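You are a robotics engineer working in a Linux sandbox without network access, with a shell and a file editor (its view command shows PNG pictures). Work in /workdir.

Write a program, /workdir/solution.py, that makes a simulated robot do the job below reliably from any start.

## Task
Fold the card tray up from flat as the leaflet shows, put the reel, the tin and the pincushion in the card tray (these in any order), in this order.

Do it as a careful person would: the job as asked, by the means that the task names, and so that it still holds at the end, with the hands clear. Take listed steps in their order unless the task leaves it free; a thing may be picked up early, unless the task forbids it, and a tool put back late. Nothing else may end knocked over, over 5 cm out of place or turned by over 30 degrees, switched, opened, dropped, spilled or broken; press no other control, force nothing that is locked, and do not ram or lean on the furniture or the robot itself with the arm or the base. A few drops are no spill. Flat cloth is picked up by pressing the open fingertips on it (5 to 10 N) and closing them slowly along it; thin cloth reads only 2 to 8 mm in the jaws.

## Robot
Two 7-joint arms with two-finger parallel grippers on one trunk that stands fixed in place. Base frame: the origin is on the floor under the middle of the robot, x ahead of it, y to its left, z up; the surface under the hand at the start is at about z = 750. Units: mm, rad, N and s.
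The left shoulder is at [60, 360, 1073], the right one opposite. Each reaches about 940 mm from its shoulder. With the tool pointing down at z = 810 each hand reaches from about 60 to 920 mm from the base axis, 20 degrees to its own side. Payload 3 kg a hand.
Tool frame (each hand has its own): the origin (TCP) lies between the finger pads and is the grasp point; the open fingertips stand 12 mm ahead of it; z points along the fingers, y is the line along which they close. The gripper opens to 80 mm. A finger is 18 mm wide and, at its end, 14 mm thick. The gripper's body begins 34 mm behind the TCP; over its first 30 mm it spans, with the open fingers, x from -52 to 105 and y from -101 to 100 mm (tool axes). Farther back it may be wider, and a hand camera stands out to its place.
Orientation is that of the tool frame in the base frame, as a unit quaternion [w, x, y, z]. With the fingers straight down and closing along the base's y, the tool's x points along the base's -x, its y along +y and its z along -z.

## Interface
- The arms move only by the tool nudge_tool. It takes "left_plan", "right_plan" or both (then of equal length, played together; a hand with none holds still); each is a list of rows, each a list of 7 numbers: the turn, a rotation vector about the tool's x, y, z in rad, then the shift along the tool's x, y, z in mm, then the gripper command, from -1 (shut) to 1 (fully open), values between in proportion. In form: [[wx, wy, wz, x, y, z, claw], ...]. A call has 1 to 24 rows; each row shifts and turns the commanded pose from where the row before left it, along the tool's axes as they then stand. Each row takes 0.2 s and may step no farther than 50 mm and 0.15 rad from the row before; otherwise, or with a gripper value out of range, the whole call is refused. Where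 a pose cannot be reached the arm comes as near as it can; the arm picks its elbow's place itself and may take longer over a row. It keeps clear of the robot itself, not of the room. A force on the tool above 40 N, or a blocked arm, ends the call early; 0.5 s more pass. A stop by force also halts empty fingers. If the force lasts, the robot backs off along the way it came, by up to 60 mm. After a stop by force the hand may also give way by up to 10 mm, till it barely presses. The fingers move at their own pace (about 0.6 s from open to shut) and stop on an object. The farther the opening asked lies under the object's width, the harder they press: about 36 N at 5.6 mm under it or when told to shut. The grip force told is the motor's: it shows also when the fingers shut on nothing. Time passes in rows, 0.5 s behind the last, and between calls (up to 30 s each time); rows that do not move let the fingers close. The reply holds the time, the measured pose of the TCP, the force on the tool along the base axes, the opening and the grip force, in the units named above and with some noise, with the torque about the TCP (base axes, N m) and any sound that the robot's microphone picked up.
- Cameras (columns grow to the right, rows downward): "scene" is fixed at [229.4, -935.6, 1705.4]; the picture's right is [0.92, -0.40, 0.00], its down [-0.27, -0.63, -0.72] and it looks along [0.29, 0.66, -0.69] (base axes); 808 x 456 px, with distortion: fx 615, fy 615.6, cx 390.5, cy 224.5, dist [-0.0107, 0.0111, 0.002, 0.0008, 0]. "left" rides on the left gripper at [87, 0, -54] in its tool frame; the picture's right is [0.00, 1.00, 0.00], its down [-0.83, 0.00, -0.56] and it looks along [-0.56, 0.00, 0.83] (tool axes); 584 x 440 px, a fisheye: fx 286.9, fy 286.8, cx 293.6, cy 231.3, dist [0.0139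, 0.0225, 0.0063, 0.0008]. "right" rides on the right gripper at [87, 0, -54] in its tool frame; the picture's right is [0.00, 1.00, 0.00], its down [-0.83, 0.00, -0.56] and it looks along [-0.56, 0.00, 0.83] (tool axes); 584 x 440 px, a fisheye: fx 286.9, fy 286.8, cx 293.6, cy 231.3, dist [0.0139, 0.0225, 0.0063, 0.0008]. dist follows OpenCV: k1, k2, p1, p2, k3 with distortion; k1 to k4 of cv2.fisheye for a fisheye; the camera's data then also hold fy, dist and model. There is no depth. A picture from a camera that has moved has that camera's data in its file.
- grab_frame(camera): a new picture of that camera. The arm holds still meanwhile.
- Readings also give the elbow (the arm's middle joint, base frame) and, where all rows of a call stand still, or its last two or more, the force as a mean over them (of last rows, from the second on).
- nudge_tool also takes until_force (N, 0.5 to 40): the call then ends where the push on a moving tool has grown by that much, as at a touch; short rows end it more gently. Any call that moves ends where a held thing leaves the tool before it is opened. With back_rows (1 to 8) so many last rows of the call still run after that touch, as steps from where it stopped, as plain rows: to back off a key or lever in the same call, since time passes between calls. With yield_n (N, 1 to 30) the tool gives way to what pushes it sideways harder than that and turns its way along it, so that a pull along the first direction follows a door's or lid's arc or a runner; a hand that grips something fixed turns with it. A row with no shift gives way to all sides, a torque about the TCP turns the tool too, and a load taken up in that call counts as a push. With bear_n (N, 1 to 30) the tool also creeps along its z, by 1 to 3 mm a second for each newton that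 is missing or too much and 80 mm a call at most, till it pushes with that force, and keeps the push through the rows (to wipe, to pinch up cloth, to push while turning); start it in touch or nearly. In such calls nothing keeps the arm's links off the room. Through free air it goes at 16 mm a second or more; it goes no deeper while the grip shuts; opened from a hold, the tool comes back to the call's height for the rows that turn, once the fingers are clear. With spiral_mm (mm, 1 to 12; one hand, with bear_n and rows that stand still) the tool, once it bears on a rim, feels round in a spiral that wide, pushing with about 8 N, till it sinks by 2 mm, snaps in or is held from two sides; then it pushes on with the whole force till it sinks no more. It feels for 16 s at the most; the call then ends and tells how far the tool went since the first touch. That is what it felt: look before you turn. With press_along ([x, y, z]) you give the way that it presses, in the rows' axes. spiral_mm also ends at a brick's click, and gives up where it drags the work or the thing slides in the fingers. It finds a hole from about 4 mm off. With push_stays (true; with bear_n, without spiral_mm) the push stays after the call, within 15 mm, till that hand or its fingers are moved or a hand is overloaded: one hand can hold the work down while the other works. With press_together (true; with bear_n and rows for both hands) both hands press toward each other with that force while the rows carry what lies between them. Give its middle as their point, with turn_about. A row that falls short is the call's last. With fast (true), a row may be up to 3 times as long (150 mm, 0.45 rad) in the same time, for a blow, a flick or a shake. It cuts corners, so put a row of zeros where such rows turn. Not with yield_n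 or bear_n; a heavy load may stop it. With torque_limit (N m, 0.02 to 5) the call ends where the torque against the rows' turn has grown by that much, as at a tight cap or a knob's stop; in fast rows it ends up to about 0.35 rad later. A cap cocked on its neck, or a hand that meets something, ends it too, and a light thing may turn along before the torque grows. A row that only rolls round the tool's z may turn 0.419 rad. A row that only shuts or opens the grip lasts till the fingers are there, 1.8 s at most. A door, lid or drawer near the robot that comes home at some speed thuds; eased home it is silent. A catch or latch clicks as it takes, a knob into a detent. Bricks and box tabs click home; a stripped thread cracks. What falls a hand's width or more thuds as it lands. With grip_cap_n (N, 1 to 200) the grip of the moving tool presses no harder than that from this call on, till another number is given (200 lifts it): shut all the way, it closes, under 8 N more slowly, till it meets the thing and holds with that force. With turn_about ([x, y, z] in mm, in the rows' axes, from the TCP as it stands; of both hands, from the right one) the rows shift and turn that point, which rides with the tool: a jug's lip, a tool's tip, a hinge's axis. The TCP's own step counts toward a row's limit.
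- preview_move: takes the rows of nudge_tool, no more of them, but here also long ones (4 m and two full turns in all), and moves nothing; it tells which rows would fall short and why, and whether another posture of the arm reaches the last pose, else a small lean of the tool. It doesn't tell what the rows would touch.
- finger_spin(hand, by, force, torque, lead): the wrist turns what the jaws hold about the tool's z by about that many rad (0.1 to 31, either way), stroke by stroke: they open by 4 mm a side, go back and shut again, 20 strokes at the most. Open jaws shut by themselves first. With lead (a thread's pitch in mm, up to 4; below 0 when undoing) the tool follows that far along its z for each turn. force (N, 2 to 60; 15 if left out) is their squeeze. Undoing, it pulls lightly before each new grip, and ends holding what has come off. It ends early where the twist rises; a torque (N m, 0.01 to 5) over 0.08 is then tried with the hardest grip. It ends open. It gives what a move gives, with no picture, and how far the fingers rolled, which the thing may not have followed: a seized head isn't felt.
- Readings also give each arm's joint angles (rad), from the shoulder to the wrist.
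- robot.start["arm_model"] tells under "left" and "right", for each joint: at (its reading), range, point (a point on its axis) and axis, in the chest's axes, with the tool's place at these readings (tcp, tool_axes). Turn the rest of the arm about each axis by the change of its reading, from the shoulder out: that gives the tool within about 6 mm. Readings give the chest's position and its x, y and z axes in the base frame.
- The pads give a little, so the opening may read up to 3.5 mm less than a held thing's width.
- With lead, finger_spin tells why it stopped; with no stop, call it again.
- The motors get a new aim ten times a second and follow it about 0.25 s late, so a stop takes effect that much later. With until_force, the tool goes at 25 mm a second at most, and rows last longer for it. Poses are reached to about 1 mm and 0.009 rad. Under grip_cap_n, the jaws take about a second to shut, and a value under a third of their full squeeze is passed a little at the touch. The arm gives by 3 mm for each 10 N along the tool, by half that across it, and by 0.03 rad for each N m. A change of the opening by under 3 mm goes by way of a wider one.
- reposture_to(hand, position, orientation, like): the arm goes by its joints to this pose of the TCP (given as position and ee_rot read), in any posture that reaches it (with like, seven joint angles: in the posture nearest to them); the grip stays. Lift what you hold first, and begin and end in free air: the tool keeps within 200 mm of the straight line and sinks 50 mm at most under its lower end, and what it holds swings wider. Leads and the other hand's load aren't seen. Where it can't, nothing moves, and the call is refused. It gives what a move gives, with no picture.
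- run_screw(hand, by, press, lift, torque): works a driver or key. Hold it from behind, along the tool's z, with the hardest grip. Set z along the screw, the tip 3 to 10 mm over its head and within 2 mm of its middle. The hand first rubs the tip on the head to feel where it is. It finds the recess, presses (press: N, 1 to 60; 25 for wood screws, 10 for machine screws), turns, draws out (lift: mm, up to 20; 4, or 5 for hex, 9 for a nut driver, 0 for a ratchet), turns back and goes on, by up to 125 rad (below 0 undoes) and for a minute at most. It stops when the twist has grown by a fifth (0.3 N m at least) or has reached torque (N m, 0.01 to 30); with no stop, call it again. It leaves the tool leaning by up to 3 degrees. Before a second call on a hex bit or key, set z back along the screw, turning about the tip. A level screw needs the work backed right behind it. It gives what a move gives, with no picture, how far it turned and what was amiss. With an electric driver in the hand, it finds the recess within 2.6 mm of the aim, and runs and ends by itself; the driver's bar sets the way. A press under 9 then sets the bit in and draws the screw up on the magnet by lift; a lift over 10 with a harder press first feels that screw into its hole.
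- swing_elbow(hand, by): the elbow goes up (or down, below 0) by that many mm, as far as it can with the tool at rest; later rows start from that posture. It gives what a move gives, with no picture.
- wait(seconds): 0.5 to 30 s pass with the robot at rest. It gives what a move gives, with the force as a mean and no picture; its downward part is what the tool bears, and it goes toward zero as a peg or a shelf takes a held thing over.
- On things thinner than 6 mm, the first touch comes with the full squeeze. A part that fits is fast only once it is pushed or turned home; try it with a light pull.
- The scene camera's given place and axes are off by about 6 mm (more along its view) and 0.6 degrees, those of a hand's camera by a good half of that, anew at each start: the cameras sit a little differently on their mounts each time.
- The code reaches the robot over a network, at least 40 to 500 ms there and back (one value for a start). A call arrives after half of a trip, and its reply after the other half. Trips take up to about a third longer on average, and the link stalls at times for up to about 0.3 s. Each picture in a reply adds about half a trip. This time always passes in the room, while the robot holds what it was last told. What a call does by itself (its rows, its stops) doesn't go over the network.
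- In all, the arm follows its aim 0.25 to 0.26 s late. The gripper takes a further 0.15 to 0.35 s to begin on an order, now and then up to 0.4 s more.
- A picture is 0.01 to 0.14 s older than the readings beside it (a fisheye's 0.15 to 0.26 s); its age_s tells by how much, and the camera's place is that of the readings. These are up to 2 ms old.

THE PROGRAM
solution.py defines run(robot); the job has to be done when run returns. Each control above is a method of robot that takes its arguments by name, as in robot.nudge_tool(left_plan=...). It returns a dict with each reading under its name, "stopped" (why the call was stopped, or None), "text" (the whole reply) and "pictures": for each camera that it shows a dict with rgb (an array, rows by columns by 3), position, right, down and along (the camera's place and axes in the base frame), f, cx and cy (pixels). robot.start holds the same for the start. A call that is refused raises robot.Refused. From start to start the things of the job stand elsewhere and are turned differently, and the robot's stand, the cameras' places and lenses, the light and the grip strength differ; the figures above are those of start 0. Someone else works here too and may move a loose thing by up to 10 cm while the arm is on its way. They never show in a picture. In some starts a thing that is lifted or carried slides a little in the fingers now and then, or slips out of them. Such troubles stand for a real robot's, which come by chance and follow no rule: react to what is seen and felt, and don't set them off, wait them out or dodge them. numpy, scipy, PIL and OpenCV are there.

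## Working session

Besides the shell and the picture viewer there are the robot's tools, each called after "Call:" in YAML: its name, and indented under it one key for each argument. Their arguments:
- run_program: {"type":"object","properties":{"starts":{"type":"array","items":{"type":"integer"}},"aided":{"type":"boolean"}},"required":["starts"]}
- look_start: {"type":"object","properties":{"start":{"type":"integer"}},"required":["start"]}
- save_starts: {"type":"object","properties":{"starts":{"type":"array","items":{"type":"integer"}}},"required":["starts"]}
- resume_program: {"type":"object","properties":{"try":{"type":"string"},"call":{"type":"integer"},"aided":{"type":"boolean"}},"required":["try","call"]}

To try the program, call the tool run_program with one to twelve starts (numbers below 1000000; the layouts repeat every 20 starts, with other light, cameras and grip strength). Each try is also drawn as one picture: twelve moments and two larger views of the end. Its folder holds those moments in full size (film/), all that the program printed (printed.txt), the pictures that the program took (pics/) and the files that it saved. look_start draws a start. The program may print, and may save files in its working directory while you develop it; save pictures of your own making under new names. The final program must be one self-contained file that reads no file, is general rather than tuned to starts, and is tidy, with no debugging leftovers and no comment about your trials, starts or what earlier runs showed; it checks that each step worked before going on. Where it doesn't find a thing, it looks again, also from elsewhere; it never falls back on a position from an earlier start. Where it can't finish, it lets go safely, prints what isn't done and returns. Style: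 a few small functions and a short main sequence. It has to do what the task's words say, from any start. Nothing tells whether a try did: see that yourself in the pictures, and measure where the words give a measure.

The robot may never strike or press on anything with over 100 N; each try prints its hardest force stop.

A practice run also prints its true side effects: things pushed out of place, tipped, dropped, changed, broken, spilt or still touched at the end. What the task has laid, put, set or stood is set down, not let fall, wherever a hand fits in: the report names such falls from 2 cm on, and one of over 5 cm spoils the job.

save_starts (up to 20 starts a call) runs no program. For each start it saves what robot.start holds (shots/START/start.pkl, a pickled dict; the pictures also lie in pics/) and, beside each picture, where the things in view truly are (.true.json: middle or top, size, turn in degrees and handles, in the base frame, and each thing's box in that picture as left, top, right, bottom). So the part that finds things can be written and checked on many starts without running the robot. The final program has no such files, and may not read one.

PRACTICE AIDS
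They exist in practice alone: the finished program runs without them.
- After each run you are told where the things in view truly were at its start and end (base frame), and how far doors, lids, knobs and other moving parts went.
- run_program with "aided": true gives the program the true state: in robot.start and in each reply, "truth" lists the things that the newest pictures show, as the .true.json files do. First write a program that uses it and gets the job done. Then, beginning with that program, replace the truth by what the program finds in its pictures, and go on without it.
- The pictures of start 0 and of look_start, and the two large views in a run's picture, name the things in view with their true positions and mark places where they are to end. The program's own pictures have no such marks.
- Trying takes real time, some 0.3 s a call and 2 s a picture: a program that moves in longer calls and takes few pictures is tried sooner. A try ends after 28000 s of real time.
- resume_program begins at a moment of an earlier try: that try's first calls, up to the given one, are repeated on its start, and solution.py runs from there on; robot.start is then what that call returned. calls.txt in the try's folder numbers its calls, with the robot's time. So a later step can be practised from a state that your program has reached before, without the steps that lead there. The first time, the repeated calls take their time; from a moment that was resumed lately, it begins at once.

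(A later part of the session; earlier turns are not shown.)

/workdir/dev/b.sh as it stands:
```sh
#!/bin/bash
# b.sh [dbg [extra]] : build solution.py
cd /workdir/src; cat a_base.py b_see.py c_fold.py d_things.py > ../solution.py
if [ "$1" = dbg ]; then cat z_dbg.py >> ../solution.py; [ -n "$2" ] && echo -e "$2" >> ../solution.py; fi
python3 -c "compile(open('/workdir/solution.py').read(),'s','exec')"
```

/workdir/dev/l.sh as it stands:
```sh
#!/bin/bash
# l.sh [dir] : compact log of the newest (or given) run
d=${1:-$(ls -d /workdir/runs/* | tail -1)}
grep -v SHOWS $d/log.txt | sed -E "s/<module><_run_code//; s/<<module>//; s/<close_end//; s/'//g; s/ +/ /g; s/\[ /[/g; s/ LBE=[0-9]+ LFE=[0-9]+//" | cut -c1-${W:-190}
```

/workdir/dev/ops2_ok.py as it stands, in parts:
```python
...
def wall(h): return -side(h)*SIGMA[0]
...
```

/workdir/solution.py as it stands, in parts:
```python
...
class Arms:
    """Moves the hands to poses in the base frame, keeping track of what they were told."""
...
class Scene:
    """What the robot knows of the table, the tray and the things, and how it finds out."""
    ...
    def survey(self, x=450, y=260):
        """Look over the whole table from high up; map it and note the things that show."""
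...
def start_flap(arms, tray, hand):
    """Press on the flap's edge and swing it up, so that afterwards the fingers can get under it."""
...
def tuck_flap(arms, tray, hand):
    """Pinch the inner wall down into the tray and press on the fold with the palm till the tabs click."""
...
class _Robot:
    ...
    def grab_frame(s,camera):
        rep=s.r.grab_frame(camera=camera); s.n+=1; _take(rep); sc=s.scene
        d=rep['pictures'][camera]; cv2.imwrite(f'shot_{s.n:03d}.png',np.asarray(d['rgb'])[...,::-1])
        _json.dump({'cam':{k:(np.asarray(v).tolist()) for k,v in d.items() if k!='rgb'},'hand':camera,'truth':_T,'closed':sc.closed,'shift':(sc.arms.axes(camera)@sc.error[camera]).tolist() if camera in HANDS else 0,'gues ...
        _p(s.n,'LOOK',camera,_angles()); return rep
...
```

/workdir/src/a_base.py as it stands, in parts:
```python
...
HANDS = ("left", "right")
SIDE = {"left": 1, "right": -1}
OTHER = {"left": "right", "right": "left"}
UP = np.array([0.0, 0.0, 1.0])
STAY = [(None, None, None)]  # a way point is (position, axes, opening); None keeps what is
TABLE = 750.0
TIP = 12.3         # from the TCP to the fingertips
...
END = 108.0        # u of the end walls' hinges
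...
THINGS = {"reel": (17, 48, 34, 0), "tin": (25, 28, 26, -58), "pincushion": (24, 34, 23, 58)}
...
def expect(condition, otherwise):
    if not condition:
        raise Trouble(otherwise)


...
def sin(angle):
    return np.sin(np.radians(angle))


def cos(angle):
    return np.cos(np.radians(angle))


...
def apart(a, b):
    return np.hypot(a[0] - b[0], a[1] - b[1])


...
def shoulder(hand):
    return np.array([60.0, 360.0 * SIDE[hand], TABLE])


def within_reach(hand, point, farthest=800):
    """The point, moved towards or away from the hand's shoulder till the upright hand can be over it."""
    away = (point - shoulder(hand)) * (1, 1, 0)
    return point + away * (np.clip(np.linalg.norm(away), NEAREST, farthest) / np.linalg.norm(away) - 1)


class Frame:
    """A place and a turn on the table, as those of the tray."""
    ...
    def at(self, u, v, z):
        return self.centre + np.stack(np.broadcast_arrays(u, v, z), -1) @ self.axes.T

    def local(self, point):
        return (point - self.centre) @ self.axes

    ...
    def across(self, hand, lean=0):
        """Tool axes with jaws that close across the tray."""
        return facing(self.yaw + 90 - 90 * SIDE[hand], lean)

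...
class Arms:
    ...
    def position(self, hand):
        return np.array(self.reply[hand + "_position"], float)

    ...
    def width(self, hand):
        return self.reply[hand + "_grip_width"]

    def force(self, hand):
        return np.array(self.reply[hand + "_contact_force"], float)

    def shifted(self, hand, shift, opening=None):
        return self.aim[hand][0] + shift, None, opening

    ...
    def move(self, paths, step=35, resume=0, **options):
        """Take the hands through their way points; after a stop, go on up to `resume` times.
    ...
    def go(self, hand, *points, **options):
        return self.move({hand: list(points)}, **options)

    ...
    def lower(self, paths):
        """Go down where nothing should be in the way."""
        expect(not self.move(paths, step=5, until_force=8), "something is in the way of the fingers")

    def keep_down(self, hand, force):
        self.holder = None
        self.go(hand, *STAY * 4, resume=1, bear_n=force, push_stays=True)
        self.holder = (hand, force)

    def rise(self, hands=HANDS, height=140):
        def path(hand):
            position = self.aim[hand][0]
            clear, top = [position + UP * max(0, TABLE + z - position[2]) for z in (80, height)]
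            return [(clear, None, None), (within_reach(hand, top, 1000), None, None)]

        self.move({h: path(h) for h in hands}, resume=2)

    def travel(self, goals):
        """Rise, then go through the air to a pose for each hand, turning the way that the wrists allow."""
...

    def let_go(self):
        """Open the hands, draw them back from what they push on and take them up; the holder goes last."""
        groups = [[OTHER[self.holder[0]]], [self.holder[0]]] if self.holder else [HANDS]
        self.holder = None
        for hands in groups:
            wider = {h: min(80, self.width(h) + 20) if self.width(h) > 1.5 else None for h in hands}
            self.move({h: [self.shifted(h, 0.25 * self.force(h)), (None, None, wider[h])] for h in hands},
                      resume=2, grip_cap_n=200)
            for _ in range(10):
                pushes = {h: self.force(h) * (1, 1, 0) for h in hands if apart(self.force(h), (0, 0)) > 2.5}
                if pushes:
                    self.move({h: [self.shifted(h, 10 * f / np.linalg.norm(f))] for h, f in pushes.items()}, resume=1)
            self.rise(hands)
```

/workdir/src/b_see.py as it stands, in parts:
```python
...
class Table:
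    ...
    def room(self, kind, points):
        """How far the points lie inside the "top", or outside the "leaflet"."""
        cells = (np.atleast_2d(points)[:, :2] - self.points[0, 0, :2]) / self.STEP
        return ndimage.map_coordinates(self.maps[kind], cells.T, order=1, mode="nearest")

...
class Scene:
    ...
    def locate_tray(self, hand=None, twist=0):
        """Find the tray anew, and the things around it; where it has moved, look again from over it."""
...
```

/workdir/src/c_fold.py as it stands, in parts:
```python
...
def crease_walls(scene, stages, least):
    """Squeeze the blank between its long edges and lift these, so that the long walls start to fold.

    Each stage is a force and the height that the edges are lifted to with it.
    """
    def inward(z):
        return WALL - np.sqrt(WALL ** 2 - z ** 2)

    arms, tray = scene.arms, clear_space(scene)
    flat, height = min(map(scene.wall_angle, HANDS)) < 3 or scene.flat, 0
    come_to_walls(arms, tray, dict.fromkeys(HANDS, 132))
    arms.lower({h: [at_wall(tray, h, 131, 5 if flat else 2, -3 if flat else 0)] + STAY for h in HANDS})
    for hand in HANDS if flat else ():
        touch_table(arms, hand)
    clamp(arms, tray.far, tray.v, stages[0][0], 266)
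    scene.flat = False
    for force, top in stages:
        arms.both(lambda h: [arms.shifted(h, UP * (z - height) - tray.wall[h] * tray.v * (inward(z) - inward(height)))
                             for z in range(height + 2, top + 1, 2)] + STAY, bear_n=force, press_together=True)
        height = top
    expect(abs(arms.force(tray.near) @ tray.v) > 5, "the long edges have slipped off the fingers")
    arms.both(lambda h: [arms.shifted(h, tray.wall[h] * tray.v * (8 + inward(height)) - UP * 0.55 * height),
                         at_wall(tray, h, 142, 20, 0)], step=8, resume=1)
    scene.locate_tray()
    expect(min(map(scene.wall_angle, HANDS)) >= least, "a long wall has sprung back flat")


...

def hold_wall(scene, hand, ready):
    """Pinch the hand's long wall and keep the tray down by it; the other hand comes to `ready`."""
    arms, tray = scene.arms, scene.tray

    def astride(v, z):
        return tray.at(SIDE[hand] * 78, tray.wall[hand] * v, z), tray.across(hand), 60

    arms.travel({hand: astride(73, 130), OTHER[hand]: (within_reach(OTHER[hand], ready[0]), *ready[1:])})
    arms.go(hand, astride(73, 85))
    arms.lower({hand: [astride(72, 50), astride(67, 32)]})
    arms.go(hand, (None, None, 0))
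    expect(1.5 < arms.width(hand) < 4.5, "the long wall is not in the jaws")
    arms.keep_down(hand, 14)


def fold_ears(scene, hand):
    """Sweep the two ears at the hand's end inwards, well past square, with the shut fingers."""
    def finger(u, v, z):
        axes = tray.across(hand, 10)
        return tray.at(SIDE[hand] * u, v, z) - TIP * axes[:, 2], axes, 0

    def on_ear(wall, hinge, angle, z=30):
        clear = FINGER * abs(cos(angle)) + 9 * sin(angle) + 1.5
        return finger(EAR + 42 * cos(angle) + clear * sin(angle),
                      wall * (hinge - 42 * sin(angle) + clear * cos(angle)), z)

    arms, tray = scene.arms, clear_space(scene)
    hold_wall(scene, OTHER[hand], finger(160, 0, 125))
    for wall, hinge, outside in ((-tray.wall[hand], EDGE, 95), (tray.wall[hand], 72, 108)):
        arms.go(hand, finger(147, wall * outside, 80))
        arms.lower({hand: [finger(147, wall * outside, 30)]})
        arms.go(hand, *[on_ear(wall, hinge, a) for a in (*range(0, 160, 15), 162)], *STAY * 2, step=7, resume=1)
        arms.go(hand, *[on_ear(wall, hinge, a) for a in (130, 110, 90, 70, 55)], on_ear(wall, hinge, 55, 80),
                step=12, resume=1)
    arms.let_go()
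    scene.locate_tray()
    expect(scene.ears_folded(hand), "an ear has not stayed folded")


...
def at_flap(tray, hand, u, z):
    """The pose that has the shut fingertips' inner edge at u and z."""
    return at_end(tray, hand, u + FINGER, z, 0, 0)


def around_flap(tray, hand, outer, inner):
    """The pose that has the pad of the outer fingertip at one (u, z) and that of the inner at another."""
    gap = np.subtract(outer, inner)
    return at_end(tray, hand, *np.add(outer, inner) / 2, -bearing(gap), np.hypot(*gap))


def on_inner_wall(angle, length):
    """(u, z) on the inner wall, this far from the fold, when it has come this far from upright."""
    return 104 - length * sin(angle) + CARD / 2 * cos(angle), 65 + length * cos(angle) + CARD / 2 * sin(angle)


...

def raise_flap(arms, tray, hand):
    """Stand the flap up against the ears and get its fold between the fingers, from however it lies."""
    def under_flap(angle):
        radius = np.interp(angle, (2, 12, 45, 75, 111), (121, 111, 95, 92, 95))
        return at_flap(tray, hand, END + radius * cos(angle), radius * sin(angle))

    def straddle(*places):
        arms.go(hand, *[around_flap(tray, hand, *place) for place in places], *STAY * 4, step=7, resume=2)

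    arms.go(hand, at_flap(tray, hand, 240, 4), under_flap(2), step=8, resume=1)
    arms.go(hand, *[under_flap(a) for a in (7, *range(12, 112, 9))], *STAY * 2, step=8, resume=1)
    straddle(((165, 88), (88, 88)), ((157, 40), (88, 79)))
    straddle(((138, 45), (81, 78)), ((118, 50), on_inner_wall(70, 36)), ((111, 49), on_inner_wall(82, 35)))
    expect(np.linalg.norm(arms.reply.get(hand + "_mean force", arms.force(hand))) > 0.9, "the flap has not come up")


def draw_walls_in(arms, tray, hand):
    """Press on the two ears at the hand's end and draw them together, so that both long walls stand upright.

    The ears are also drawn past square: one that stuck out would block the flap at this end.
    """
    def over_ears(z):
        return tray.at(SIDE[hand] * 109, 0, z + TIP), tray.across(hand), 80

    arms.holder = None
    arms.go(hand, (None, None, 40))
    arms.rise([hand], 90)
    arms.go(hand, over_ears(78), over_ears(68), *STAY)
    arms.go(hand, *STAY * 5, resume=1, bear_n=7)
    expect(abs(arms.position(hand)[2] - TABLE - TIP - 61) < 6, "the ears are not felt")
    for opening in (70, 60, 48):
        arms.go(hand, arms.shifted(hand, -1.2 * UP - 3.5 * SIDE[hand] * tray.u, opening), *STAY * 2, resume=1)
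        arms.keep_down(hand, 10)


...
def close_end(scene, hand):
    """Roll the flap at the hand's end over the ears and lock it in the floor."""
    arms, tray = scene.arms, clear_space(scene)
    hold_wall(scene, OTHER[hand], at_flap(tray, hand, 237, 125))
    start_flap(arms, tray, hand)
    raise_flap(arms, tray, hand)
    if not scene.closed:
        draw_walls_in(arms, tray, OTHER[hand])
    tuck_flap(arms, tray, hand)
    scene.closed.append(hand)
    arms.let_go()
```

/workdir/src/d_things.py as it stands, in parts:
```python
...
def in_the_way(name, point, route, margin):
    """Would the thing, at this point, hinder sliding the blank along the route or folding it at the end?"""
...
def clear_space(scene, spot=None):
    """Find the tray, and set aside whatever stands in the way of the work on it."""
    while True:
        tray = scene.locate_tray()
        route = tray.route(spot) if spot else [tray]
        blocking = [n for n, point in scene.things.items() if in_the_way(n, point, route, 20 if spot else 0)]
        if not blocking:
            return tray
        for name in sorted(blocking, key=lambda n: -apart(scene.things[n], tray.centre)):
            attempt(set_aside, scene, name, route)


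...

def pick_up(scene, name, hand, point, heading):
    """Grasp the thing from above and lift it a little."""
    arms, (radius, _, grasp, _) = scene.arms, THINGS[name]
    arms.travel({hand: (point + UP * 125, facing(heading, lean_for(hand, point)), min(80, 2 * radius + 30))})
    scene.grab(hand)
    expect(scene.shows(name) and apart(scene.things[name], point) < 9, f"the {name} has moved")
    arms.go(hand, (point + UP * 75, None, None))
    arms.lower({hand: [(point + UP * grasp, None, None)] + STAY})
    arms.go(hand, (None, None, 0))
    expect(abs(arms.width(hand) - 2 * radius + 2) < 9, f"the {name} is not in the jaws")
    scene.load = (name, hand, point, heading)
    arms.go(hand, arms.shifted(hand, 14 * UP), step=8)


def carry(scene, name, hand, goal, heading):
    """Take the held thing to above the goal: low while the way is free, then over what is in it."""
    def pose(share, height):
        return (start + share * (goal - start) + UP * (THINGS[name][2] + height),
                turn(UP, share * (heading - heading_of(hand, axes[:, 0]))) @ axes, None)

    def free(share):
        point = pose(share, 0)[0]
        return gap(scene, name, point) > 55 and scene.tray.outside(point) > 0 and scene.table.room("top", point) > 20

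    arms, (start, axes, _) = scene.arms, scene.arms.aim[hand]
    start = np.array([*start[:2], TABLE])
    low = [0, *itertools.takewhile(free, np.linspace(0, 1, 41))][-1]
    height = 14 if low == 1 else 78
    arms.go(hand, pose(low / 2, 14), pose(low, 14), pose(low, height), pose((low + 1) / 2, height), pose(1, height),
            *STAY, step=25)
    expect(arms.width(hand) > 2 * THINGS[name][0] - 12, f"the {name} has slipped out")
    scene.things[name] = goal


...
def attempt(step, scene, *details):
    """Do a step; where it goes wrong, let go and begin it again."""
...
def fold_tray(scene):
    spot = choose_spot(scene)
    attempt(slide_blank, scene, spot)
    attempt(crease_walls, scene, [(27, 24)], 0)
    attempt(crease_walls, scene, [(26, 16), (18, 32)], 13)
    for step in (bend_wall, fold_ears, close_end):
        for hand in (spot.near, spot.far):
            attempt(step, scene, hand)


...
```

```bash
cd /workdir; cp -r src src_061; python3 - <<'E'
import re
p='src/a_base.py'; s=open(p).read()
old=s[s.index("    def let_go(self):"):]
new='''    def release(self, hands):
        """Take the push off the hands, then open them a little."""
        wider = {h: min(80, self.width(h) + 20) if self.width(h) > 1.5 else None for h in hands}
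        self.move({h: [self.shifted(h, (0.25, 0.25, 0.45) * self.force(h)), *STAY, (None, None, wider[h])]
                   for h in hands}, resume=2, grip_cap_n=200)

    def let_go(self):
        """Open the hands, draw them back from what they push on and take them up; the holder goes last."""
        groups = [[OTHER[self.holder[0]]], [self.holder[0]]] if self.holder else [HANDS]
        self.holder = None
        for hands in groups:
            self.release(hands)
            for _ in range(10):
                pushes = {h: self.force(h) * (1, 1, 0) for h in hands if apart(self.force(h), (0, 0)) > 2.5}
                if pushes:
                    self.move({h: [self.shifted(h, 10 * f / np.linalg.norm(f))] for h, f in pushes.items()}, resume=1)
            self.rise(hands, 170)
'''
s=s.replace(old,new)
s=s.replace('''    def shifted(self, hand, shift, opening=None):''','''    def feels(self, hand):
        """The size of the force on the hand, as a mean where its last rows stood still."""
        return np.linalg.norm(self.reply.get(hand + "_mean force", self.force(hand)))

    def shifted(self, hand, shift, opening=None):''')
open(p,'w').write(s)

p='src/c_fold.py'; s=open(p).read()
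s=s.replace("5 if flat else 2, -3","5 if flat else 3.5, -3")
old=s[s.index("def hold_wall"):s.index("def fold_ears")]
new='''def pinch_wall(arms, tray, hand, ready):
    """Take the hand's long wall in its jaws; the other hand comes to the pose `ready`."""
    def astride(v, z):
        return tray.at(SIDE[hand] * 78, tray.wall[hand] * v, z), tray.across(hand), 60

    arms.travel({hand: astride(73, 130), OTHER[hand]: (within_reach(OTHER[hand], ready[0]), *ready[1:])})
    arms.go(hand, astride(73, 85))
    arms.lower({hand: [astride(72, 50), astride(67, 35)]})
    arms.go(hand, (None, None, 0))
    expect(1.5 < arms.width(hand) < 4.5, "the long wall is not in the jaws")


def hold_wall(arms, tray, hand, ready):
    pinch_wall(arms, tray, hand, ready)
    arms.keep_down(hand, 14)


def pull_tray(scene, hand):
    """Where the open end is too near the robot or the table's edge, slide the tray towards the closed end."""
    def roomy(point):
        return apart(point, shoulder(OTHER[hand])) > 370 and scene.table.room("top", point) > 15

    arms, tray = scene.arms, clear_space(scene)
    pull = next((d for d in range(0, 80, 20) if roomy(tray.at(SIDE[hand] * (d - 250), 0, 0))), 80)
    if pull:
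        pinch_wall(arms, tray, hand, arms.aim[OTHER[hand]])
        goal = scene.tray = Frame(tray.at(SIDE[hand] * pull, 0, 0), tray.yaw)
        arms.go(hand, arms.shifted(hand, goal.centre - tray.centre), step=10)
        arms.let_go()
        expect(apart(scene.locate_tray().centre, goal.centre) < 15, "the tray has not come along")


'''
s=s.replace(old,new)
s=s.replace("hold_wall(scene, OTHER[hand], finger","hold_wall(arms, tray, OTHER[hand], finger").replace("hold_wall(scene, OTHER[hand], at_flap","hold_wall(arms, tray, OTHER[hand], at_flap")
old=s[s.index("def raise_flap"):s.index("def draw_walls_in")]
new='''def raise_flap(arms, tray, hand):
    """Sweep the flap up against the ears and bend it over; one that is bent already takes a lower sweep."""
    angles = np.arange(2, 76, 8)
    radii = np.interp(angles, (2, 12, 45, 75), (121, 111, 95, 92))
    arms.go(hand, at_flap(tray, hand, 240, 4), step=8, resume=1)
    sweep = [*zip(END + radii * cos(angles), radii * sin(angles)), (108, 87), (75, 82)]
    for z in (74, 67, None):
        arms.go(hand, *[at_flap(tray, hand, *place) for place in sweep], *STAY * 4, step=8, resume=1)
        if arms.feels(hand) > 0.9:
            return sweep[-1][1]
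        expect(z, "the flap has not come up")
        arms.go(hand, *[at_flap(tray, hand, *place) for place in ((75, 125), (200, 125), (200, z))])
        sweep = [(75, z)]


def straddle_flap(arms, tray, hand, z):
    """Leave the inner finger on the inner wall, at the height z, and bring the other behind the outer wall."""
    places = (((165, z), (88, z)), ((157, 40), (88, min(z, 79))), ((138, 45), (81, min(z, 78))),
              ((118, 50), on_inner_wall(70, 36)), ((111, 49), on_inner_wall(82, 35)))
    arms.go(hand, *[around_flap(tray, hand, *place) for place in places[:2]], *STAY * 2, step=7, resume=2)
    arms.go(hand, *[around_flap(tray, hand, *place) for place in places[2:]], *STAY * 4, step=7, resume=2)


'''
s=s.replace(old,new)
s=s.replace("    arms.go(hand, (None, None, 40))\n    arms.rise([hand], 90)","    arms.release([hand])\n    arms.rise([hand], 90)")
s=s.replace("    raise_flap(arms, tray, hand)\n    if not","    straddle_flap(arms, tray, hand, raise_flap(arms, tray, hand))\n    if not")
s=s.replace('''    arms.go(hand, *STAY * 5, resume=1, bear_n=7)
    expect(abs(arms.position(hand)[2] - TABLE - TIP - 61) < 6, "the ears are not felt")''','''    arms.go(hand, *STAY * 6, resume=1, bear_n=7)
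    expect(arms.feels(hand) > 2 and arms.position(hand)[2] > TABLE + TIP + 55, "the ears are not felt")''')
open(p,'w').write(s)

p='src/d_things.py'; s=open(p).read()
s=s.replace('''        blocking = [n for n, point in scene.things.items() if in_the_way(n, point, route, 20 if spot else 0)]
''','''        blocking = [name for name, point in scene.things.items() if in_the_way(name, point, route, 20 if spot else 0)
                    and not any(SIDE[hand] * tray.local(point)[0] > END + 25 for hand in scene.closed)]
''')
s=s.replace('''    arms.go(hand, arms.shifted(hand, 14 * UP), step=8)
''','''    arms.go(hand, arms.shifted(hand, 14 * UP), *STAY * 2, step=8)
    expect(holds(arms, hand, name), f"the {name} has slipped out")
''')
s=s.replace('''    expect(abs(arms.width(hand) - 2 * radius + 2) < 9, f"the {name} is not in the jaws")''','''    expect(holds(arms, hand, name), f"the {name} is not in the jaws")''')
s=s.replace('''    expect(arms.width(hand) > 2 * THINGS[name][0] - 12, f"the {name} has slipped out")''','''    expect(holds(arms, hand, name), f"the {name} has slipped out")''')
s=s.replace('''def pick_up(''','''def holds(arms, hand, name):
    return abs(arms.width(hand) - 2 * THINGS[name][0] + 2) < 9 and arms.reply[hand + "_finger_force"] > 5


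def pick_up(''')
s=s.replace('''    for step in (bend_wall, fold_ears, close_end):
        for hand in (spot.near, spot.far):
            attempt(step, scene, hand)
''','''    for step in (bend_wall, fold_ears):
        for hand in (spot.near, spot.far):
            attempt(step, scene, hand)
    attempt(close_end, scene, spot.near)
    attempt(pull_tray, scene, spot.near)
    attempt(close_end, scene, spot.far)
''')
open(p,'w').write(s)
E
dev/b.sh dbg; grep -n "" runs/061_start19/calls.txt | sed -n '250,256p' | cut -c1-150; cat dev/x6.py | head -30
```

```text
250:250 458.9 s nudge_tool
251:251 460.2 s nudge_tool
252:252 462.5 s nudge_tool
253:253 463.4 s nudge_tool
254:254 463.5 s grab_frame
255:255 468.2 s nudge_tool
256:256 469.3 s nudge_tool

def peek(robot): robot.grab_frame(camera='scene')
def _run0(robot):
    scene=Scene(Arms(robot)); arms=scene.arms; tray=scene.tray=Frame((412.3,-64.5),129.2); hand='right'
    arms.aim['right']=(arms.position(hand)-0.3*arms.force(hand)[2]*UP,arms.axes(hand),0)
    arms.keep_down('left',10)
    arms.go(hand, *STAY * 4, bear_n=2)
    arms.go(hand,(None,None,15), *STAY * 2,grip_cap_n=200)
    arms.go(hand,(tray.at(-106,0,32),None,None), *STAY * 2,step=4,resume=2); peek(robot)
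    arms.go(hand,(None,None,0), *STAY * 2,resume=2,grip_cap_n=6); peek(robot)
    for force,lean in ((20,0),(30,0),(30,25),(30,25)):
        along=[float(x) for x in (-UP*cos(lean)-SIDE[hand]*tray.u*sin(lean))@arms.aim[hand][1]]
        arms.go(hand, *STAY * 5, resume=2, bear_n=force,press_along=along); peek(robot)
    for k in range(3):
        arms.go(hand,arms.shifted(hand,-0.8*UP),*STAY*3,resume=1); peek(robot)
```

```bash
cd /workdir; cat > dev/res.py <<'E'
# res.py RUNDIR CALL : prints a _setup(robot) that restores the scene as it was at that call
import sys,glob,json,re,numpy as np
d,call=sys.argv[1],int(sys.argv[2]); err={}; last=None
for f in sorted(glob.glob(d+'/shot_*.json')):
    n=int(re.findall(r'shot_(\d+)',f)[0]); j=json.load(open(f))
    if j['hand']=='scene': continue
    c=j['cam']; A=np.column_stack([c['right'],c['down'],c['along']]); B=np.array([[0,1,0],[-.83,0,-.56],[-.56,0,.83]]).T
    if n<=call: last=j
    if n<=max(call,30): err[j['hand']]=np.round((A@B.T).T@np.array(j['shift']),2).tolist()
t=last['truth']; T=t['card tray']
things={n:[*np.round(t[n]['centre'][:2],1).tolist(),750.0] for n in ('reel','tin','pincushion') if n in t}
print(f'''
def peek(robot): robot.grab_frame(camera='scene')
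def _setup(robot,survey=True):
    scene=Scene(Arms(robot)); scene.error={{h:np.array(e) for h,e in {err}.items()}}
    scene.tray=Frame({np.round(T['centre'][:2],1).tolist()},{T['yaw']}); scene.flat=False; scene.closed={last['closed']}
    if survey: scene.survey()
    scene.things={{n:np.array(p) for n,p in {things}.items()}}
    return scene,scene.arms
''')
E
python3 dev/res.py runs/061_start19 254; cat > dev/x8.py <<'E'
def _run0(robot):
    scene,arms=_setup(robot)
    attempt(pull_tray,scene,'right')
    hand='left'
    tray=clear_space(scene)
    hold_wall(arms, tray, OTHER[hand], at_flap(tray, hand, 237, 125))
    start_flap(arms, tray, hand)
    z=raise_flap(arms, tray, hand); peek(robot)
    straddle_flap(arms, tray, hand, z); peek(robot)
    tuck_flap(arms, tray, hand); peek(robot)
    arms.go(hand,(None,None,0),*STAY*3,grip_cap_n=200,resume=2); peek(robot)
    arms.go(hand,*STAY*5,bear_n=30,resume=2); peek(robot)
    arms.go(hand,*STAY*5,bear_n=2,resume=2); peek(robot)
    scene.closed.append(hand)
    arms.let_go(); scene.locate_tray()
E
dev/b.sh dbg; python3 dev/res.py runs/061_start19 254 >> solution.py; cat dev/x8.py >> solution.py
```

```text
def peek(robot): robot.grab_frame(camera='scene')
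def _setup(robot,survey=True):
    scene=Scene(Arms(robot)); scene.error={h:np.array(e) for h,e in {'left': [1.26, 1.27, -0.01], 'right': [-4.85, -2.25, 0.02]}.items()}
    scene.tray=Frame([402.0, -65.0],-48.0); scene.flat=False; scene.closed=['right']
    if survey: scene.survey()
    scene.things={n:np.array(p) for n,p in {'reel': [435.0, -383.0, 750.0], 'tin': [354.0, -244.0, 750.0], 'pincushion': [482.0, 361.0, 750.0]}.items()}
    return scene,scene.arms
```

Call:
resume_program:
  try: "061_start19"
  call: 251
  aided: true

```text
start 19: the program ran to its end; ended at 630 s after 101 calls; force stops 1, the hardest at 40 N; side effects: none; picture: runs/062_start19/film.png
truly, at the start (base frame, mm): card tray middle [469.0, 57.0, 751.0], turned -71.0 degrees; reel middle [433.0, -280.0, 774.0], turned 157.0 degrees; card tray inside top [473.0, 59.0, 753.0], turned -71.0 degrees; tin middle [354.0, -244.0, 764.0], turned -71.0 degrees; pincushion middle [462.0, 339.0, 767.0], turned 63.0 degrees; card tray left back ear middle [513.0, 216.0, 751.0], turned to 0.0 degrees (shut 90.0, open 0.0); card tray back wall middle [559.0, 89.0, 751.0], turned to 0.0 degrees (shut 90.0, open 0.0); card tray left outer wall middle [423.0, 187.0, 751.0], turned to 0.0 degrees (shut 90.0, open 0.0); card tray left wall top middle [413.0, 218.0, 751.0], turned to 0.0 degrees (shut 90.0, open 0.0); card tray left inner wall middle [402.0, 248.0, 751.0], turned to 0.0 degrees (shut 90.0, open 0.0); card tray right inner wall middle [535.0, -133.0, 751.0], turned to 0.0 degrees (shut 90.0, open 0.0); leaflet middle [748.0, 42.0, 883.0], turned -92.0 degrees; card tray right wall top middle [525.0, -103.0, 751.0], turned to 0.0 degrees (shut 90.0, open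 0.0); card tray left front ear middle [335.0, 154.0, 751.0], turned to 0.0 degrees (shut 90.0, open 0.0); card tray right outer wall middle [514.0, -72.0, 751.0], turned to 0.0 degrees (shut 90.0, open 0.0); card tray front wall middle [378.0, 26.0, 751.0], turned to 0.0 degrees (shut 90.0, open 0.0)
truly, at the end (base frame, mm): card tray middle [454.0, -125.0, 751.0], turned -47.0 degrees; reel middle [435.0, -383.0, 774.0], turned 157.0 degrees; card tray inside top [457.0, -123.0, 753.0], turned -47.0 degrees; tin middle [405.0, -475.0, 764.0], turned -71.0 degrees; pincushion middle [482.0, 361.0, 767.0], turned 63.0 degrees; card tray right wall top middle [526.0, -202.0, 810.0], turned to 79.2 degrees (shut 90.0, open 0.0); card tray left wall top middle [382.0, -48.0, 810.0], turned to 81.7 degrees (shut 90.0, open 0.0); card tray front wall middle [405.0, -171.0, 781.0], turned to 89.8 degrees (shut 90.0, open 0.0); card tray back wall middle [504.0, -79.0, 781.0], turned to 87.5 degrees (shut 90.0, open 0.0); card tray right inner wall middle [523.0, -200.0, 782.0], turned to 100.0 degrees (shut 90.0, open 0.0); card tray left inner wall middle [385.0, -51.0, 782.0], turned to 97.5 degrees (shut 90.0, open 0.0); card tray right outer wall middle [528.0, -205.0, 781.0], turned to 89.6 degrees (shut 90.0, open 0.0); card tray left outer wall middle [380.0, -46.0, 781.0], turned to 89.6 degrees (shut 90.0, open 0.0); card tray left back ear middle [410.0, -23.0, 781.0], turned to 89.6 degrees (shut 90.0, open 0.0); card tray right front ear middle [499.0, -227.0, 779.0], turned to 89.6 degrees (shut 90.0, open 0.0); card tray left front ear middle [355.0, -74.0, 779.0], turned to 89.6 degrees (shut 90.0, open 0.0)
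truly, parts that move: card tray left back ear turns from 90 (shut) to 0 (open) degrees: 0 at the start, -3 to 154.1 on the way, 89.6 at the end; card tray back wall turns from 90 (shut) to 0 (open) degrees: 0 at the start, 0 to 137.6 on the way, 87.5 at the end; card tray left outer wall turns from 90 (shut) to 0 (open) degrees: 0 at the start, 0 to 90.5 on the way, 89.6 at the end; card tray left wall top turns from 90 (shut) to 0 (open) degrees: 0 at the start, 0 to 83.2 on the way, 81.7 at the end; card tray left inner wall turns from 90 (shut) to 0 (open) degrees: 0 at the start, 0 to 136.6 on the way, 97.5 at the end; card tray right inner wall turns from 90 (shut) to 0 (open) degrees: 0 at the start, 0 to 133 on the way, 100 at the end; card tray right wall top turns from 90 (shut) to 0 (open) degrees: 0 at the start, 0 to 80.8 on the way, 79.2 at the end; card tray left front ear turns from 90 (shut) to 0 (open) degrees: 0 at the start, -6.8 to 162.3 on the way, 89.6 at the end
set_aside: something is in the way of the fingers
```

```bash
cd /workdir; ls runs | tail -3; cat runs/062_start19/printed.txt; W=230 dev/l.sh runs/062_start19
```

```text
061_start2
061_start3
062_start19
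set_aside: something is in the way of the fingers
1 travel<survey l* p[208.7 -252.6 438.3] F[-0.7 -0.9 -0.5] w79.9 g0 | r* p[-176.7 93.7 437.9] F[0.2 -1.3 -0.9] w80.0 g0 
2 grab<survey l* p[208.5 -252.1 438.1] F[-0.2 0.4 0.4] w79.9 g0 | r p[-176.3 93.9 438.1] F[-0. -0.6 0.6] w80.0 g0 
3 LOOK left BW=87? FW=87 LBE=81? LFE=86? RBE=89 RFE=89 RIW=99 ROW=89 RWT=79
4 grab<survey l p[208.5 -252.1 438.1] F[-0.4 -0. 0.3] w79.9 g0 | r* p[-176.3 93.9 438. ] F[0.3 -0.7 0.5] w80.0 g0 
5 LOOK right BW=87? FW=87 LBE=81? LFE=86? RBE=89 RFE=89 RIW=99 ROW=89 RWT=79
===== pull_tray [right] t 465.0 {reel: array([435., -383.]), tin: array([354., -244.]), pincushion: array([482., 361.])}
6 travel<look l p[208.4 -251.7 438.4] F[0.4 0.2 0. ] w79.9 g0 | r* p[-2. 1.2 200.4] F[0. -0.4 0.8] w80.0 g0 
7 grab<look l p[208.4 -251.8 438.3] F[0. -0.7 1.5] w79.9 g0 | r* p[-2.2 0.9 200.1] F[0.3 0.5 0. ] w80.0 g0 
8 LOOK right BW=87 FW=87 RBE=89 RFE=89 RIW=99 ROW=89 RWT=79
 FIT 15 [401. -66.4] 132.5 0.6 err [-0.4 1.6] 0.5
===== set_aside [tin] t 468.9 {reel: array([435., -383.]), tin: array([354., -244.]), pincushion: array([482., 361.])}
9 travel<look l p[206.4 -255.3 438.3] F[0.4 -0.1 -1. ] w79.9 g0 | r* p[-100.6 150.5 200.5] F[0.1 0.6 0.1] w80.0 g0 
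10 reposture right [0.67, -0.54, -0.34, 2.92, -0.25, 0.75, -1.72] -> [0.39, -0.52, -0.02, 2.93, -0.01, 0.73, -1.89] err [-0.4 -0.4 0.1] dt 1.5 
11 grab<look l p[206.5 -255.4 438.3] F[0.2 0.5 0. ] w79.9 g0 | r* p[-100.6 151.4 200.3] F[-0. 0.1 0. ] w80.0 g0 
12 LOOK right BW=87 FW=87 RBE=89 RFE=89 RIW=99 ROW=89 RWT=79
13 travel<pick_up l p[206.8 -255.2 438.7] F[0.4 -0.1 -0.1] w79.9 g0 | r* p[-102.8 157. 125.4] F[-0.2 0.1 0.6] w80.0 g0 
14 grab<pick_up l p[206.7 -255.7 438.4] F[-0. 0.6 0.7] w79.9 g0 | r* p[-102.6 156.3 124.6] F[-1. -0.2 0.3] w80.0 g0 
15 LOOK right BW=87 FW=87 RBE=89 RFE=89 RIW=99 ROW=89 RWT=79
16 pick_up<set_aside l p[206.8 -255.3 438.5] F[0.1 0.1 1.1] w79.9 g0 | r* p[-96.7 155.3 75.5] F[0.2 -0.6 0.3] w80.0 g0 
17 lower<pick_up {until_force: 8} l p[206.6 -255.5 438.5] F[0.5 0.7 -0.2] w79.9 g0 | r* p[-102.1 153.8 27.4] F[-0.4 -1.3 -0.4] w80.0 g0 
 TROUBLE something is in the way of the fingers
18 release<let_go {grip_cap_n: 200} l* p[206.6 -255.6 438.4] F[0.1 0.3 -0.3] w79.9 g0 | r* p[-103.2 153.5 27.5] F[0.3 0.3 -0.4] w80.0 g0 
19 rise<let_go l* p[207.6 -255.7 438.2] F[-0.2 0.3 -0.9] w79.9 g0 | r* p[-103.3 151.6 168.8] F[0.3 0.2 0.7] w80.0 g0 
20 travel<look l p[207.5 -255.6 438.4] F[0.3 0.4 -0.5] w79.9 g0 | r* p[-100.3 151.3 199.4] F[-0.6 0.4 0.1] w80.0 g0 
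21 grab<look l p[207.6 -255.4 438.5] F[-0.2 0.1 0. ] w79.9 g0 | r* p[-100.1 151.1 199.4] F[-0.2 -0.1 -0.3] w80.0 g0 
22 LOOK right BW=87 FW=87 RBE=89 RFE=89 RIW=99 ROW=89 RWT=79
23 travel<pick_up l p[207.7 -255.1 438.7] F[0.5 0.1 0.3] w79.9 g0 | r* p[-95.8 154.8 125.4] F[0.1 -0.2 -0.3] w80.0 g0 
24 grab<pick_up l p[207.6 -255.5 438.5] F[0.2 -0.1 -0.2] w79.9 g0 | r* p[-96. 154.8 125.4] F[0. -1. -0.2] w80.0 g0 
25 LOOK right BW=87 FW=87 RBE=89 RFE=89 RIW=99 ROW=89 RWT=79
26 pick_up<set_aside l p[207.8 -255.3 438.5] F[-0.1 0.5 -0.3] w79.9 g0 | r* p[-103. 155.7 73. ] F[1. 0.5 0.8] w80.0 g0 
27 lower<pick_up {until_force: 8} l p[207.6 -255.5 438.5] F[-0.3 -0. -0.5] w79.9 g0 | r* p[-99.8 157.1 28. ] F[0.6 0. 0.2] w80.0 g0 
28 pick_up<set_aside l p[207.6 -255.5 438.5] F[0.6 0.2 -0.4] w79.9 g0 | r* p[-99.7 156.9 27.2] F[-0.1 0.2 -0.2] w48.0 g37 
29 pick_up<set_aside l p[207.6 -255.4 438.4] F[-0.5 -0.5 0. ] w79.9 g0 | r* p[-100. 157.1 41.8] F[-0.3 -0.4 0.9] w48.0 g38 
30 carry<set_aside l p[207.3 -255.4 438.4] F[-0.3 -0.3 0.1] w79.9 g0 | r* p[-305.2 273.9 105.5] F[-1. -0.7 -1. ] w48.0 g38 
31 set_down<set_aside {until_force: 3} l p[207.3 -255.5 438.4] F[0.4 0.2 1. ] w79.9 g0 | r* p[-304.3 272.5 33.4] F[0.7 -0.6 -0.1] w48.0 g38 
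32 set_down<set_aside {until_force: 3} l p[207.4 -255.4 438.5] F[-0.8 -0.6 -0.4] w79.9 g0 | r* p[-304.5 273.9 27. ] F[0.3 0.3 0.9] w48.0 g38 
33 set_down<set_aside l p[207.4 -255.4 438.5] F[0.8 0.5 0.3] w79.9 g0 | r* p[-304.5 273.9 27. ] F[-0.3 -0.2 -0.3] w61.8 g0 
34 rise<set_down l p[207. -255.6 438.3] F[-0.6 0. -0.8] w79.9 g0 | r* p[-304.7 274.8 137.6] F[0.4 0.1 -0.9] w61.8 g0 
35 travel<look l p[207.3 -255.5 438.4] F[0.4 -0.5 0. ] w79.9 g0 | r* p[-302.4 276.1 195.4] F[-0.1 -0.2 0.7] w79.7 g0 
36 reposture right [-0.08, -0.37, -0.28, 2.81, -0.16, 0.69, -2.48] -> [-0.28, -0.36, -0.05, 2.81, -0.03, 0.69, -2.58] err [0.3 0.1 0. ] dt 1.3 
37 grab<look l p[207.5 -255.5 438.5] F[-0. 0.6 -0.7] w79.9 g0 | r* p[-302.6 275.9 195.5] F[-0.1 -0.4 -0.1] w79.7 g0 
38 LOOK right BW=87? FW=87 LBE=81? LFE=86? RBE=89 RFE=89 RIW=99 ROW=89 RWT=79
39 travel<look l p[207.5 -255.3 438.5] F[0.4 0. -1.4] w79.9 g0 | r* p[4.1 0.8 202.5] F[0.5 -0.2 0.8] w79.7 g0 
40 reposture right [-0.21, -0.18, 0.94, 2.53, 0.21, 0.73, -0.18] -> [0.7, -0.11, 0.03, 2.54, 0.0, 0.72, -0.02] err [-0.1 -0.3 -0.3] dt 2.4 
41 grab<look l p[207.3 -255.5 438.4] F[-0.2 0.4 0. ] w79.9 g0 | r* p[3.9 1. 202.3] F[0.6 0.2 0.2] w79.7 g0 
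42 LOOK right BW=87 FW=87 RBE=89 RFE=89 RIW=99 ROW=89 RWT=79
 FIT 15 [401.1 -66.2] 133.0 0.58 err [0.5 2.2] 0.0
43 travel<pinch_wall l* p[205.2 -257.1 438.5] F[0.4 0.4 -0.1] w79.9 g0 | r* p[-78.1 73.2 130.2] F[0.3 0.2 0.6] w60.4 g0 
44 pinch_wall<pull_tray l p[205.1 -256.8 438.6] F[0.7 0.3 0.3] w79.9 g0 | r* p[-77.4 74.8 85.7] F[0.4 -0.5 0.7] w60.4 g0 
45 lower<pinch_wall {until_force: 8} l p[205. -257.1 438.5] F[-0.9 0.1 0.1] w79.9 g0 | r* p[-77.5 67.3 35.1] F[-0.1 -0.5 0.3] w60.4 g0 
46 pinch_wall<pull_tray l p[205.1 -257. 438.5] F[-0.2 -0.9 -0.4] w79.9 g0 | r* p[-77.4 66.6 35.4] F[-0.1 -0.5 1.3] w2.7 g38 
47 pull_tray l p[285.2 -257.1 438.5] F[0. -0.1 0.4] w79.9 g0 | r* p[-77.3 67.2 34.7] F[-0.9 -1. 2.5] w2.7 g38 
48 release<let_go {grip_cap_n: 200} l* p[285.1 -257. 438.5] F[0.3 0. -0.3] w79.9 g0 | r* p[-77.5 66.5 35.8] F[0.2 -0.8 0.1] w22.7 g0 
49 rise<let_go l* p[285.1 -257. 438.6] F[-0.7 0.4 0.1] w79.9 g0 | r* p[-78.1 66.4 171.1] F[0.5 0.7 0.1] w22.7 g0 
50 travel<look l p[285. -256.8 438.6] F[-1. -0.7 0.2] w79.9 g0 | r* p[-1.3 -0.2 198.8] F[-0.2 -0.1 -0.4] w79.6 g0 
51 grab<look l p[285.1 -256.8 438.6] F[-0.1 -0.6 -0.2] w79.9 g0 | r* p[-1. -0.6 199.1] F[1.1 0.2 0.2] w79.6 g0 
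52 LOOK right BW=87 FW=89 RBE=89 RFE=89 RIW=99 ROW=89 RWT=79
 FIT 15 [454.6 -125.9] 133.0 0.64 err [0.3 1.7] 0.0
53 travel<look l p[285.2 -258.6 438.6] F[0.6 0.4 -0.6] w79.9 g0 | r* p[0. -0.3 199.1] F[0.7 -0.4 0.2] w79.6 g0 
54 grab<look l p[285.2 -258.6 438.6] F[-0.5 0.2 -0.6] w79.9 g0 | r* p[-0.1 -0.3 199. ] F[-0.8 -0. 0. ] w79.6 g0 
55 LOOK right BW=87 FW=89 RBE=89 RFE=89 RIW=99 ROW=89 RWT=79
 FIT 15 [454.4 -125.8] 133.0 0.65 err [0.5 1.8] 0.0
56 travel<pinch_wall l* p[249.3 0.1 136.1] F[0.5 0.6 0.2] w0.1 g26 | r* p[-76.9 71.7 129.3] F[-0.9 0. 0.4] w59.5 g0 
57 pinch_wall<hold_wall l p[249.5 -0.2 136.4] F[-0.3 -0.2 -0.5] w0.1 g26 | r* p[-76.8 73.2 85.1] F[0.1 0.5 -0.6] w59.5 g0 
58 lower<pinch_wall {until_force: 8} l p[249.5 -0.3 136.3] F[0.6 -0. 0.2] w0.1 g26 | r* p[-78.5 66.5 33.4] F[-0.7 0.1 0. ] w59.5 g0 
59 pinch_wall<hold_wall l p[249.3 -0.3 136.3] F[-0.2 -0.1 -0.1] w0.1 g26 | r* p[-78.5 66.5 33.6] F[0.1 -0.9 0.1] w2.7 g38 
60 keep_down<hold_wall {bear_n: 14, push_stays: True} l p[249.6 -0.2 136.4] F[-0. 0.6 -0.2] w0.1 g26 | r* p[-78.6 66. 33.4] F[2.3 3.6 14.1] w2.7 g38 
61 start_flap l* p[247.6 -0.4 66.8] F[-0.1 0.2 0.9] w0.1 g26 | r p[-78.7 65.8 33.4] F[2.8 3.6 13.6] w2.7 g38 
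62 lower<start_flap {until_force: 8} l* p[251. -1.9 16.1] F[0.9 -0.3 -0.1] w0.1 g26 | r p[-78.7 65.6 33.2] F[-0.9 2.7 15.9] w2.7 g38 
63 touch_table<start_flap {until_force: 2} l* p[251.2 -0.7 12.2] F[-0.1 0.1 1.7] w0.1 g26 | r p[-78.5 65.6 33.1] F[1.2 0.5 11.7] w2.7 g38 
64 press<start_flap {bear_n: 6} l* p[241.6 -0.7 12.2] F[7.5 -0.5 1.5] w0.1 g26 | r p[-78.7 65.5 33. ] F[-0.7 0.5 12.2] w2.7 g38 
65 press<start_flap {bear_n: 9} l* p[236. -1.4 33. ] F[7.8 -1.1 0.7] w0.1 g26 | r p[-80.3 65.2 32.8] F[-3.5 2.3 15.1] w2.7 g38 
66 press<start_flap {bear_n: 9} l* p[223.8 -1. 52.4] F[5.7 -1.8 1.8] w0.1 g26 | r p[-80.4 65.2 32.7] F[-3.7 1.8 13.1] w2.7 g38 
67 press<start_flap {bear_n: 9} l* p[203.8 -0.7 66.1] F[3.8 -1.4 2.8] w0.1 g26 | r p[-80.4 65.2 32.6] F[-2.7 1.1 14.6] w2.7 g39 
68 start_flap l* p[255.4 0.2 34.9] F[-0.3 -0.8 0.3] w0.1 g26 | r p[-80.1 65.2 32.5] F[-3.4 1.4 16.2] w2.7 g38 
69 raise_flap l* p[253.9 -0.6 16.2] F[-0.1 -0.3 0.3] w0.1 g26 | r p[-80. 65.1 32.4] F[-2.4 -0.9 13.7] w2.7 g38 
70 raise_flap l* p[135.4 0.1 100. ] F[1.6 2. 1.6] w0.1 g26 | r p[-79.6 65. 32.3] F[-1.1 0.2 15.3] w2.7 g38 
71 raise_flap l* p[90.2 -1.1 94.3] F[-0.5 2. 2.4] w0.1 g26 | r p[-79.5 64.9 32.2] F[-2.9 -0. 12.2] w2.7 g38 
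72 LOOK scene BW=87 FW=89 LIW=60 LOW=78 LWT=19 RBE=89? RFE=89 RIW=99 ROW=89 RWT=79
73 straddle_flap l* p[129.5 0.4 70.7] F[1.9 2.5 1.9] w77.2 g0 | r p[-79.3 65. 32. ] F[-0.1 1.5 13.6] w2.7 g38 
74 straddle_flap l* p[96. 0. 71.9] F[1.1 0.1 1.4] w47.1 g0 | r p[-79.3 64.9 31.9] F[-1.2 1.5 13.7] w2.7 g38 
75 LOOK scene BW=87 FW=89 LIW=61 LOW=90 LWT=20 RBE=89? RFE=89 RIW=99 ROW=89 RWT=79
76 tuck_flap l* p[95.2 -0.1 64. ] F[0.3 0.2 2.4] w42.3 g0 | r p[-79.3 64.8 31.8] F[-1.3 0. 12.5] w2.7 g38 
77 tuck_flap l* p[96.9 -0.3 55. ] F[1.6 0.4 0.6] w33.8 g2 | r p[-79. 65. 31.8] F[-0.3 0.7 11.5] w2.7 g38 
78 tuck_flap l* p[99.9 -0.3 48.3] F[-1.5 -0.7 2.5] w24.6 g1 | r p[-78.8 64.9 31.7] F[-1.1 3.8 18.3] w2.7 g38 
79 tuck_flap l* p[96.5 -0.6 32. ] F[-1.2 0. 4.3] w26.3 g1 | r p[-78.6 64.8 31.6] F[-0.6 -0.2 15.3] w2.7 g38 
80 tuck_flap l* p[104.4 -0.3 30.8] F[2.6 -0.2 1.9] w8.7 g31 | r p[-78.5 64.8 31.5] F[-1.2 -0.9 14.3] w2.7 g38 
81 pinch<tuck_flap l* p[102.8 0.1 31. ] F[-2. 0.9 0. ] w12.9 g2 | r p[-78.6 64.9 31.7] F[1. 0. 14.9] w2.7 g37 
82 pinch<tuck_flap {grip_cap_n: 6} l* p[104.1 0.2 31. ] F[0.4 0.2 0.3] w10.5 g5 | r p[-78.6 65. 31.6] F[-0.1 -0.5 14.6] w2.7 g38 
83 tuck_flap {bear_n: 15} l* p[104. -0. 29.9] F[4.4 -1.1 12.9] w10.5 g5 | r p[-78.7 65. 31.6] F[-1.2 -1. 13.4] w2.7 g38 
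84 tuck_flap {bear_n: 30} l* p[103.3 -0.1 28.6] F[8.7 -3. 27.4] w11.6 g7 | r p[-78.7 65.3 31.5] F[-1.2 -0.5 15.1] w2.7 g38 
85 tuck_flap {bear_n: 2} l* p[104.4 0.1 29.1] F[1.6 -0.2 2.9] w9.3 g4 | r p[-78.8 65.3 31.5] F[-1.1 -0.1 13.8] w2.7 g38 
86 tuck_flap {bear_n: 30} l* p[103.2 -0.1 27.3] F[11.5 -1.7 30.9] w11.0 g9 | r p[-78.8 65.3 31.4] F[-2.5 0.6 14.5] w2.7 g38 [heard: click, click]
87 tuck_flap {bear_n: 2} l* p[104.7 -0.3 27.6] F[3. 0.3 2.6] w9.4 g7 | r p[-78.8 65.3 31.3] F[-1.6 0.4 13.1] w2.7 g38 
88 LOOK scene BW=87 FW=89 LIW=97 LOW=89 LWT=83 RBE=89? RFE=89 RIW=100 ROW=89 RWT=79
89 {grip_cap_n: 200} l* p[104.7 -0.3 27.6] F[-0.2 -0.2 0.5] w9.3 g38 | r p[-78.9 65.2 31.3] F[-2. 1.6 14.5] w2.7 g38 
90 LOOK scene BW=87 FW=89 LIW=97 LOW=89 LWT=83 RBE=89? RFE=89 RIW=100 ROW=89 RWT=79
91 {bear_n: 30} l* p[104.3 -0.3 27.4] F[11.1 -1.1 30.9] w9.4 g38 | r p[-78.9 65.2 31.2] F[-2.9 0.7 13.2] w2.7 g38 
92 LOOK scene BW=87 FW=89 LIW=97 LOW=90 LWT=83 RBE=89? RFE=89 RIW=100 ROW=89 RWT=79
93 {bear_n: 2} l* p[104.4 -0.2 27.4] F[1.5 -1. 4.8] w9.3 g38 | r p[-78.9 65.2 31.2] F[-1.8 1. 13.2] w2.7 g38 
94 LOOK scene BW=87 FW=89 LIW=97 LOW=90 LWT=83 RBE=89? RFE=89 RIW=100 ROW=89 RWT=79
95 release<let_go {grip_cap_n: 200} l* p[103.5 0. 29. ] F[-0.4 -0.2 0.1] w29.1 g0 | r p[-78.7 65. 30.9] F[-0.6 0.7 14.5] w2.7 g38 
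96 rise<let_go l* p[101.5 -0. 170.9] F[0.8 0.5 -0.5] w29.1 g0 | r p[-78.6 64.9 30.9] F[-0.3 -0.4 12.8] w2.7 g38 
97 release<let_go {grip_cap_n: 200} l p[101.1 -0.1 170.5] F[-0.5 -0.1 -0.9] w29.1 g0 | r* p[-77.6 66.6 31. ] F[-0.3 0.6 0.3] w22.6 g0 
98 rise<let_go l p[101. -0.3 170.5] F[-0.5 -0.2 -0.5] w29.1 g0 | r* p[-78.1 67.3 169.8] F[-0.5 -0.7 -0.7] w22.6 g0 
99 travel<look l* p[257.7 -241.1 232.6] F[0.1 -0.1 -0.3] w29.1 g0 | r* p[0.7 -0.4 201.1] F[-0.1 -0.7 -0.5] w79.4 g0 
100 grab<look l p[256.9 -240.5 232.3] F[-0.5 0.1 -0.8] w29.1 g0 | r* p[0.3 -0.2 200.9] F[-0.6 -0.2 -0.2] w79.4 g0 
101 LOOK right BW=87 FW=89 LIW=97 LOW=89 LWT=81 RBE=89? RFE=89 RIW=100 ROW=89 RWT=79
 FIT 15 [452.7 -126.1] 133.2 0.8 err [0.1 1.6] 0.2
```

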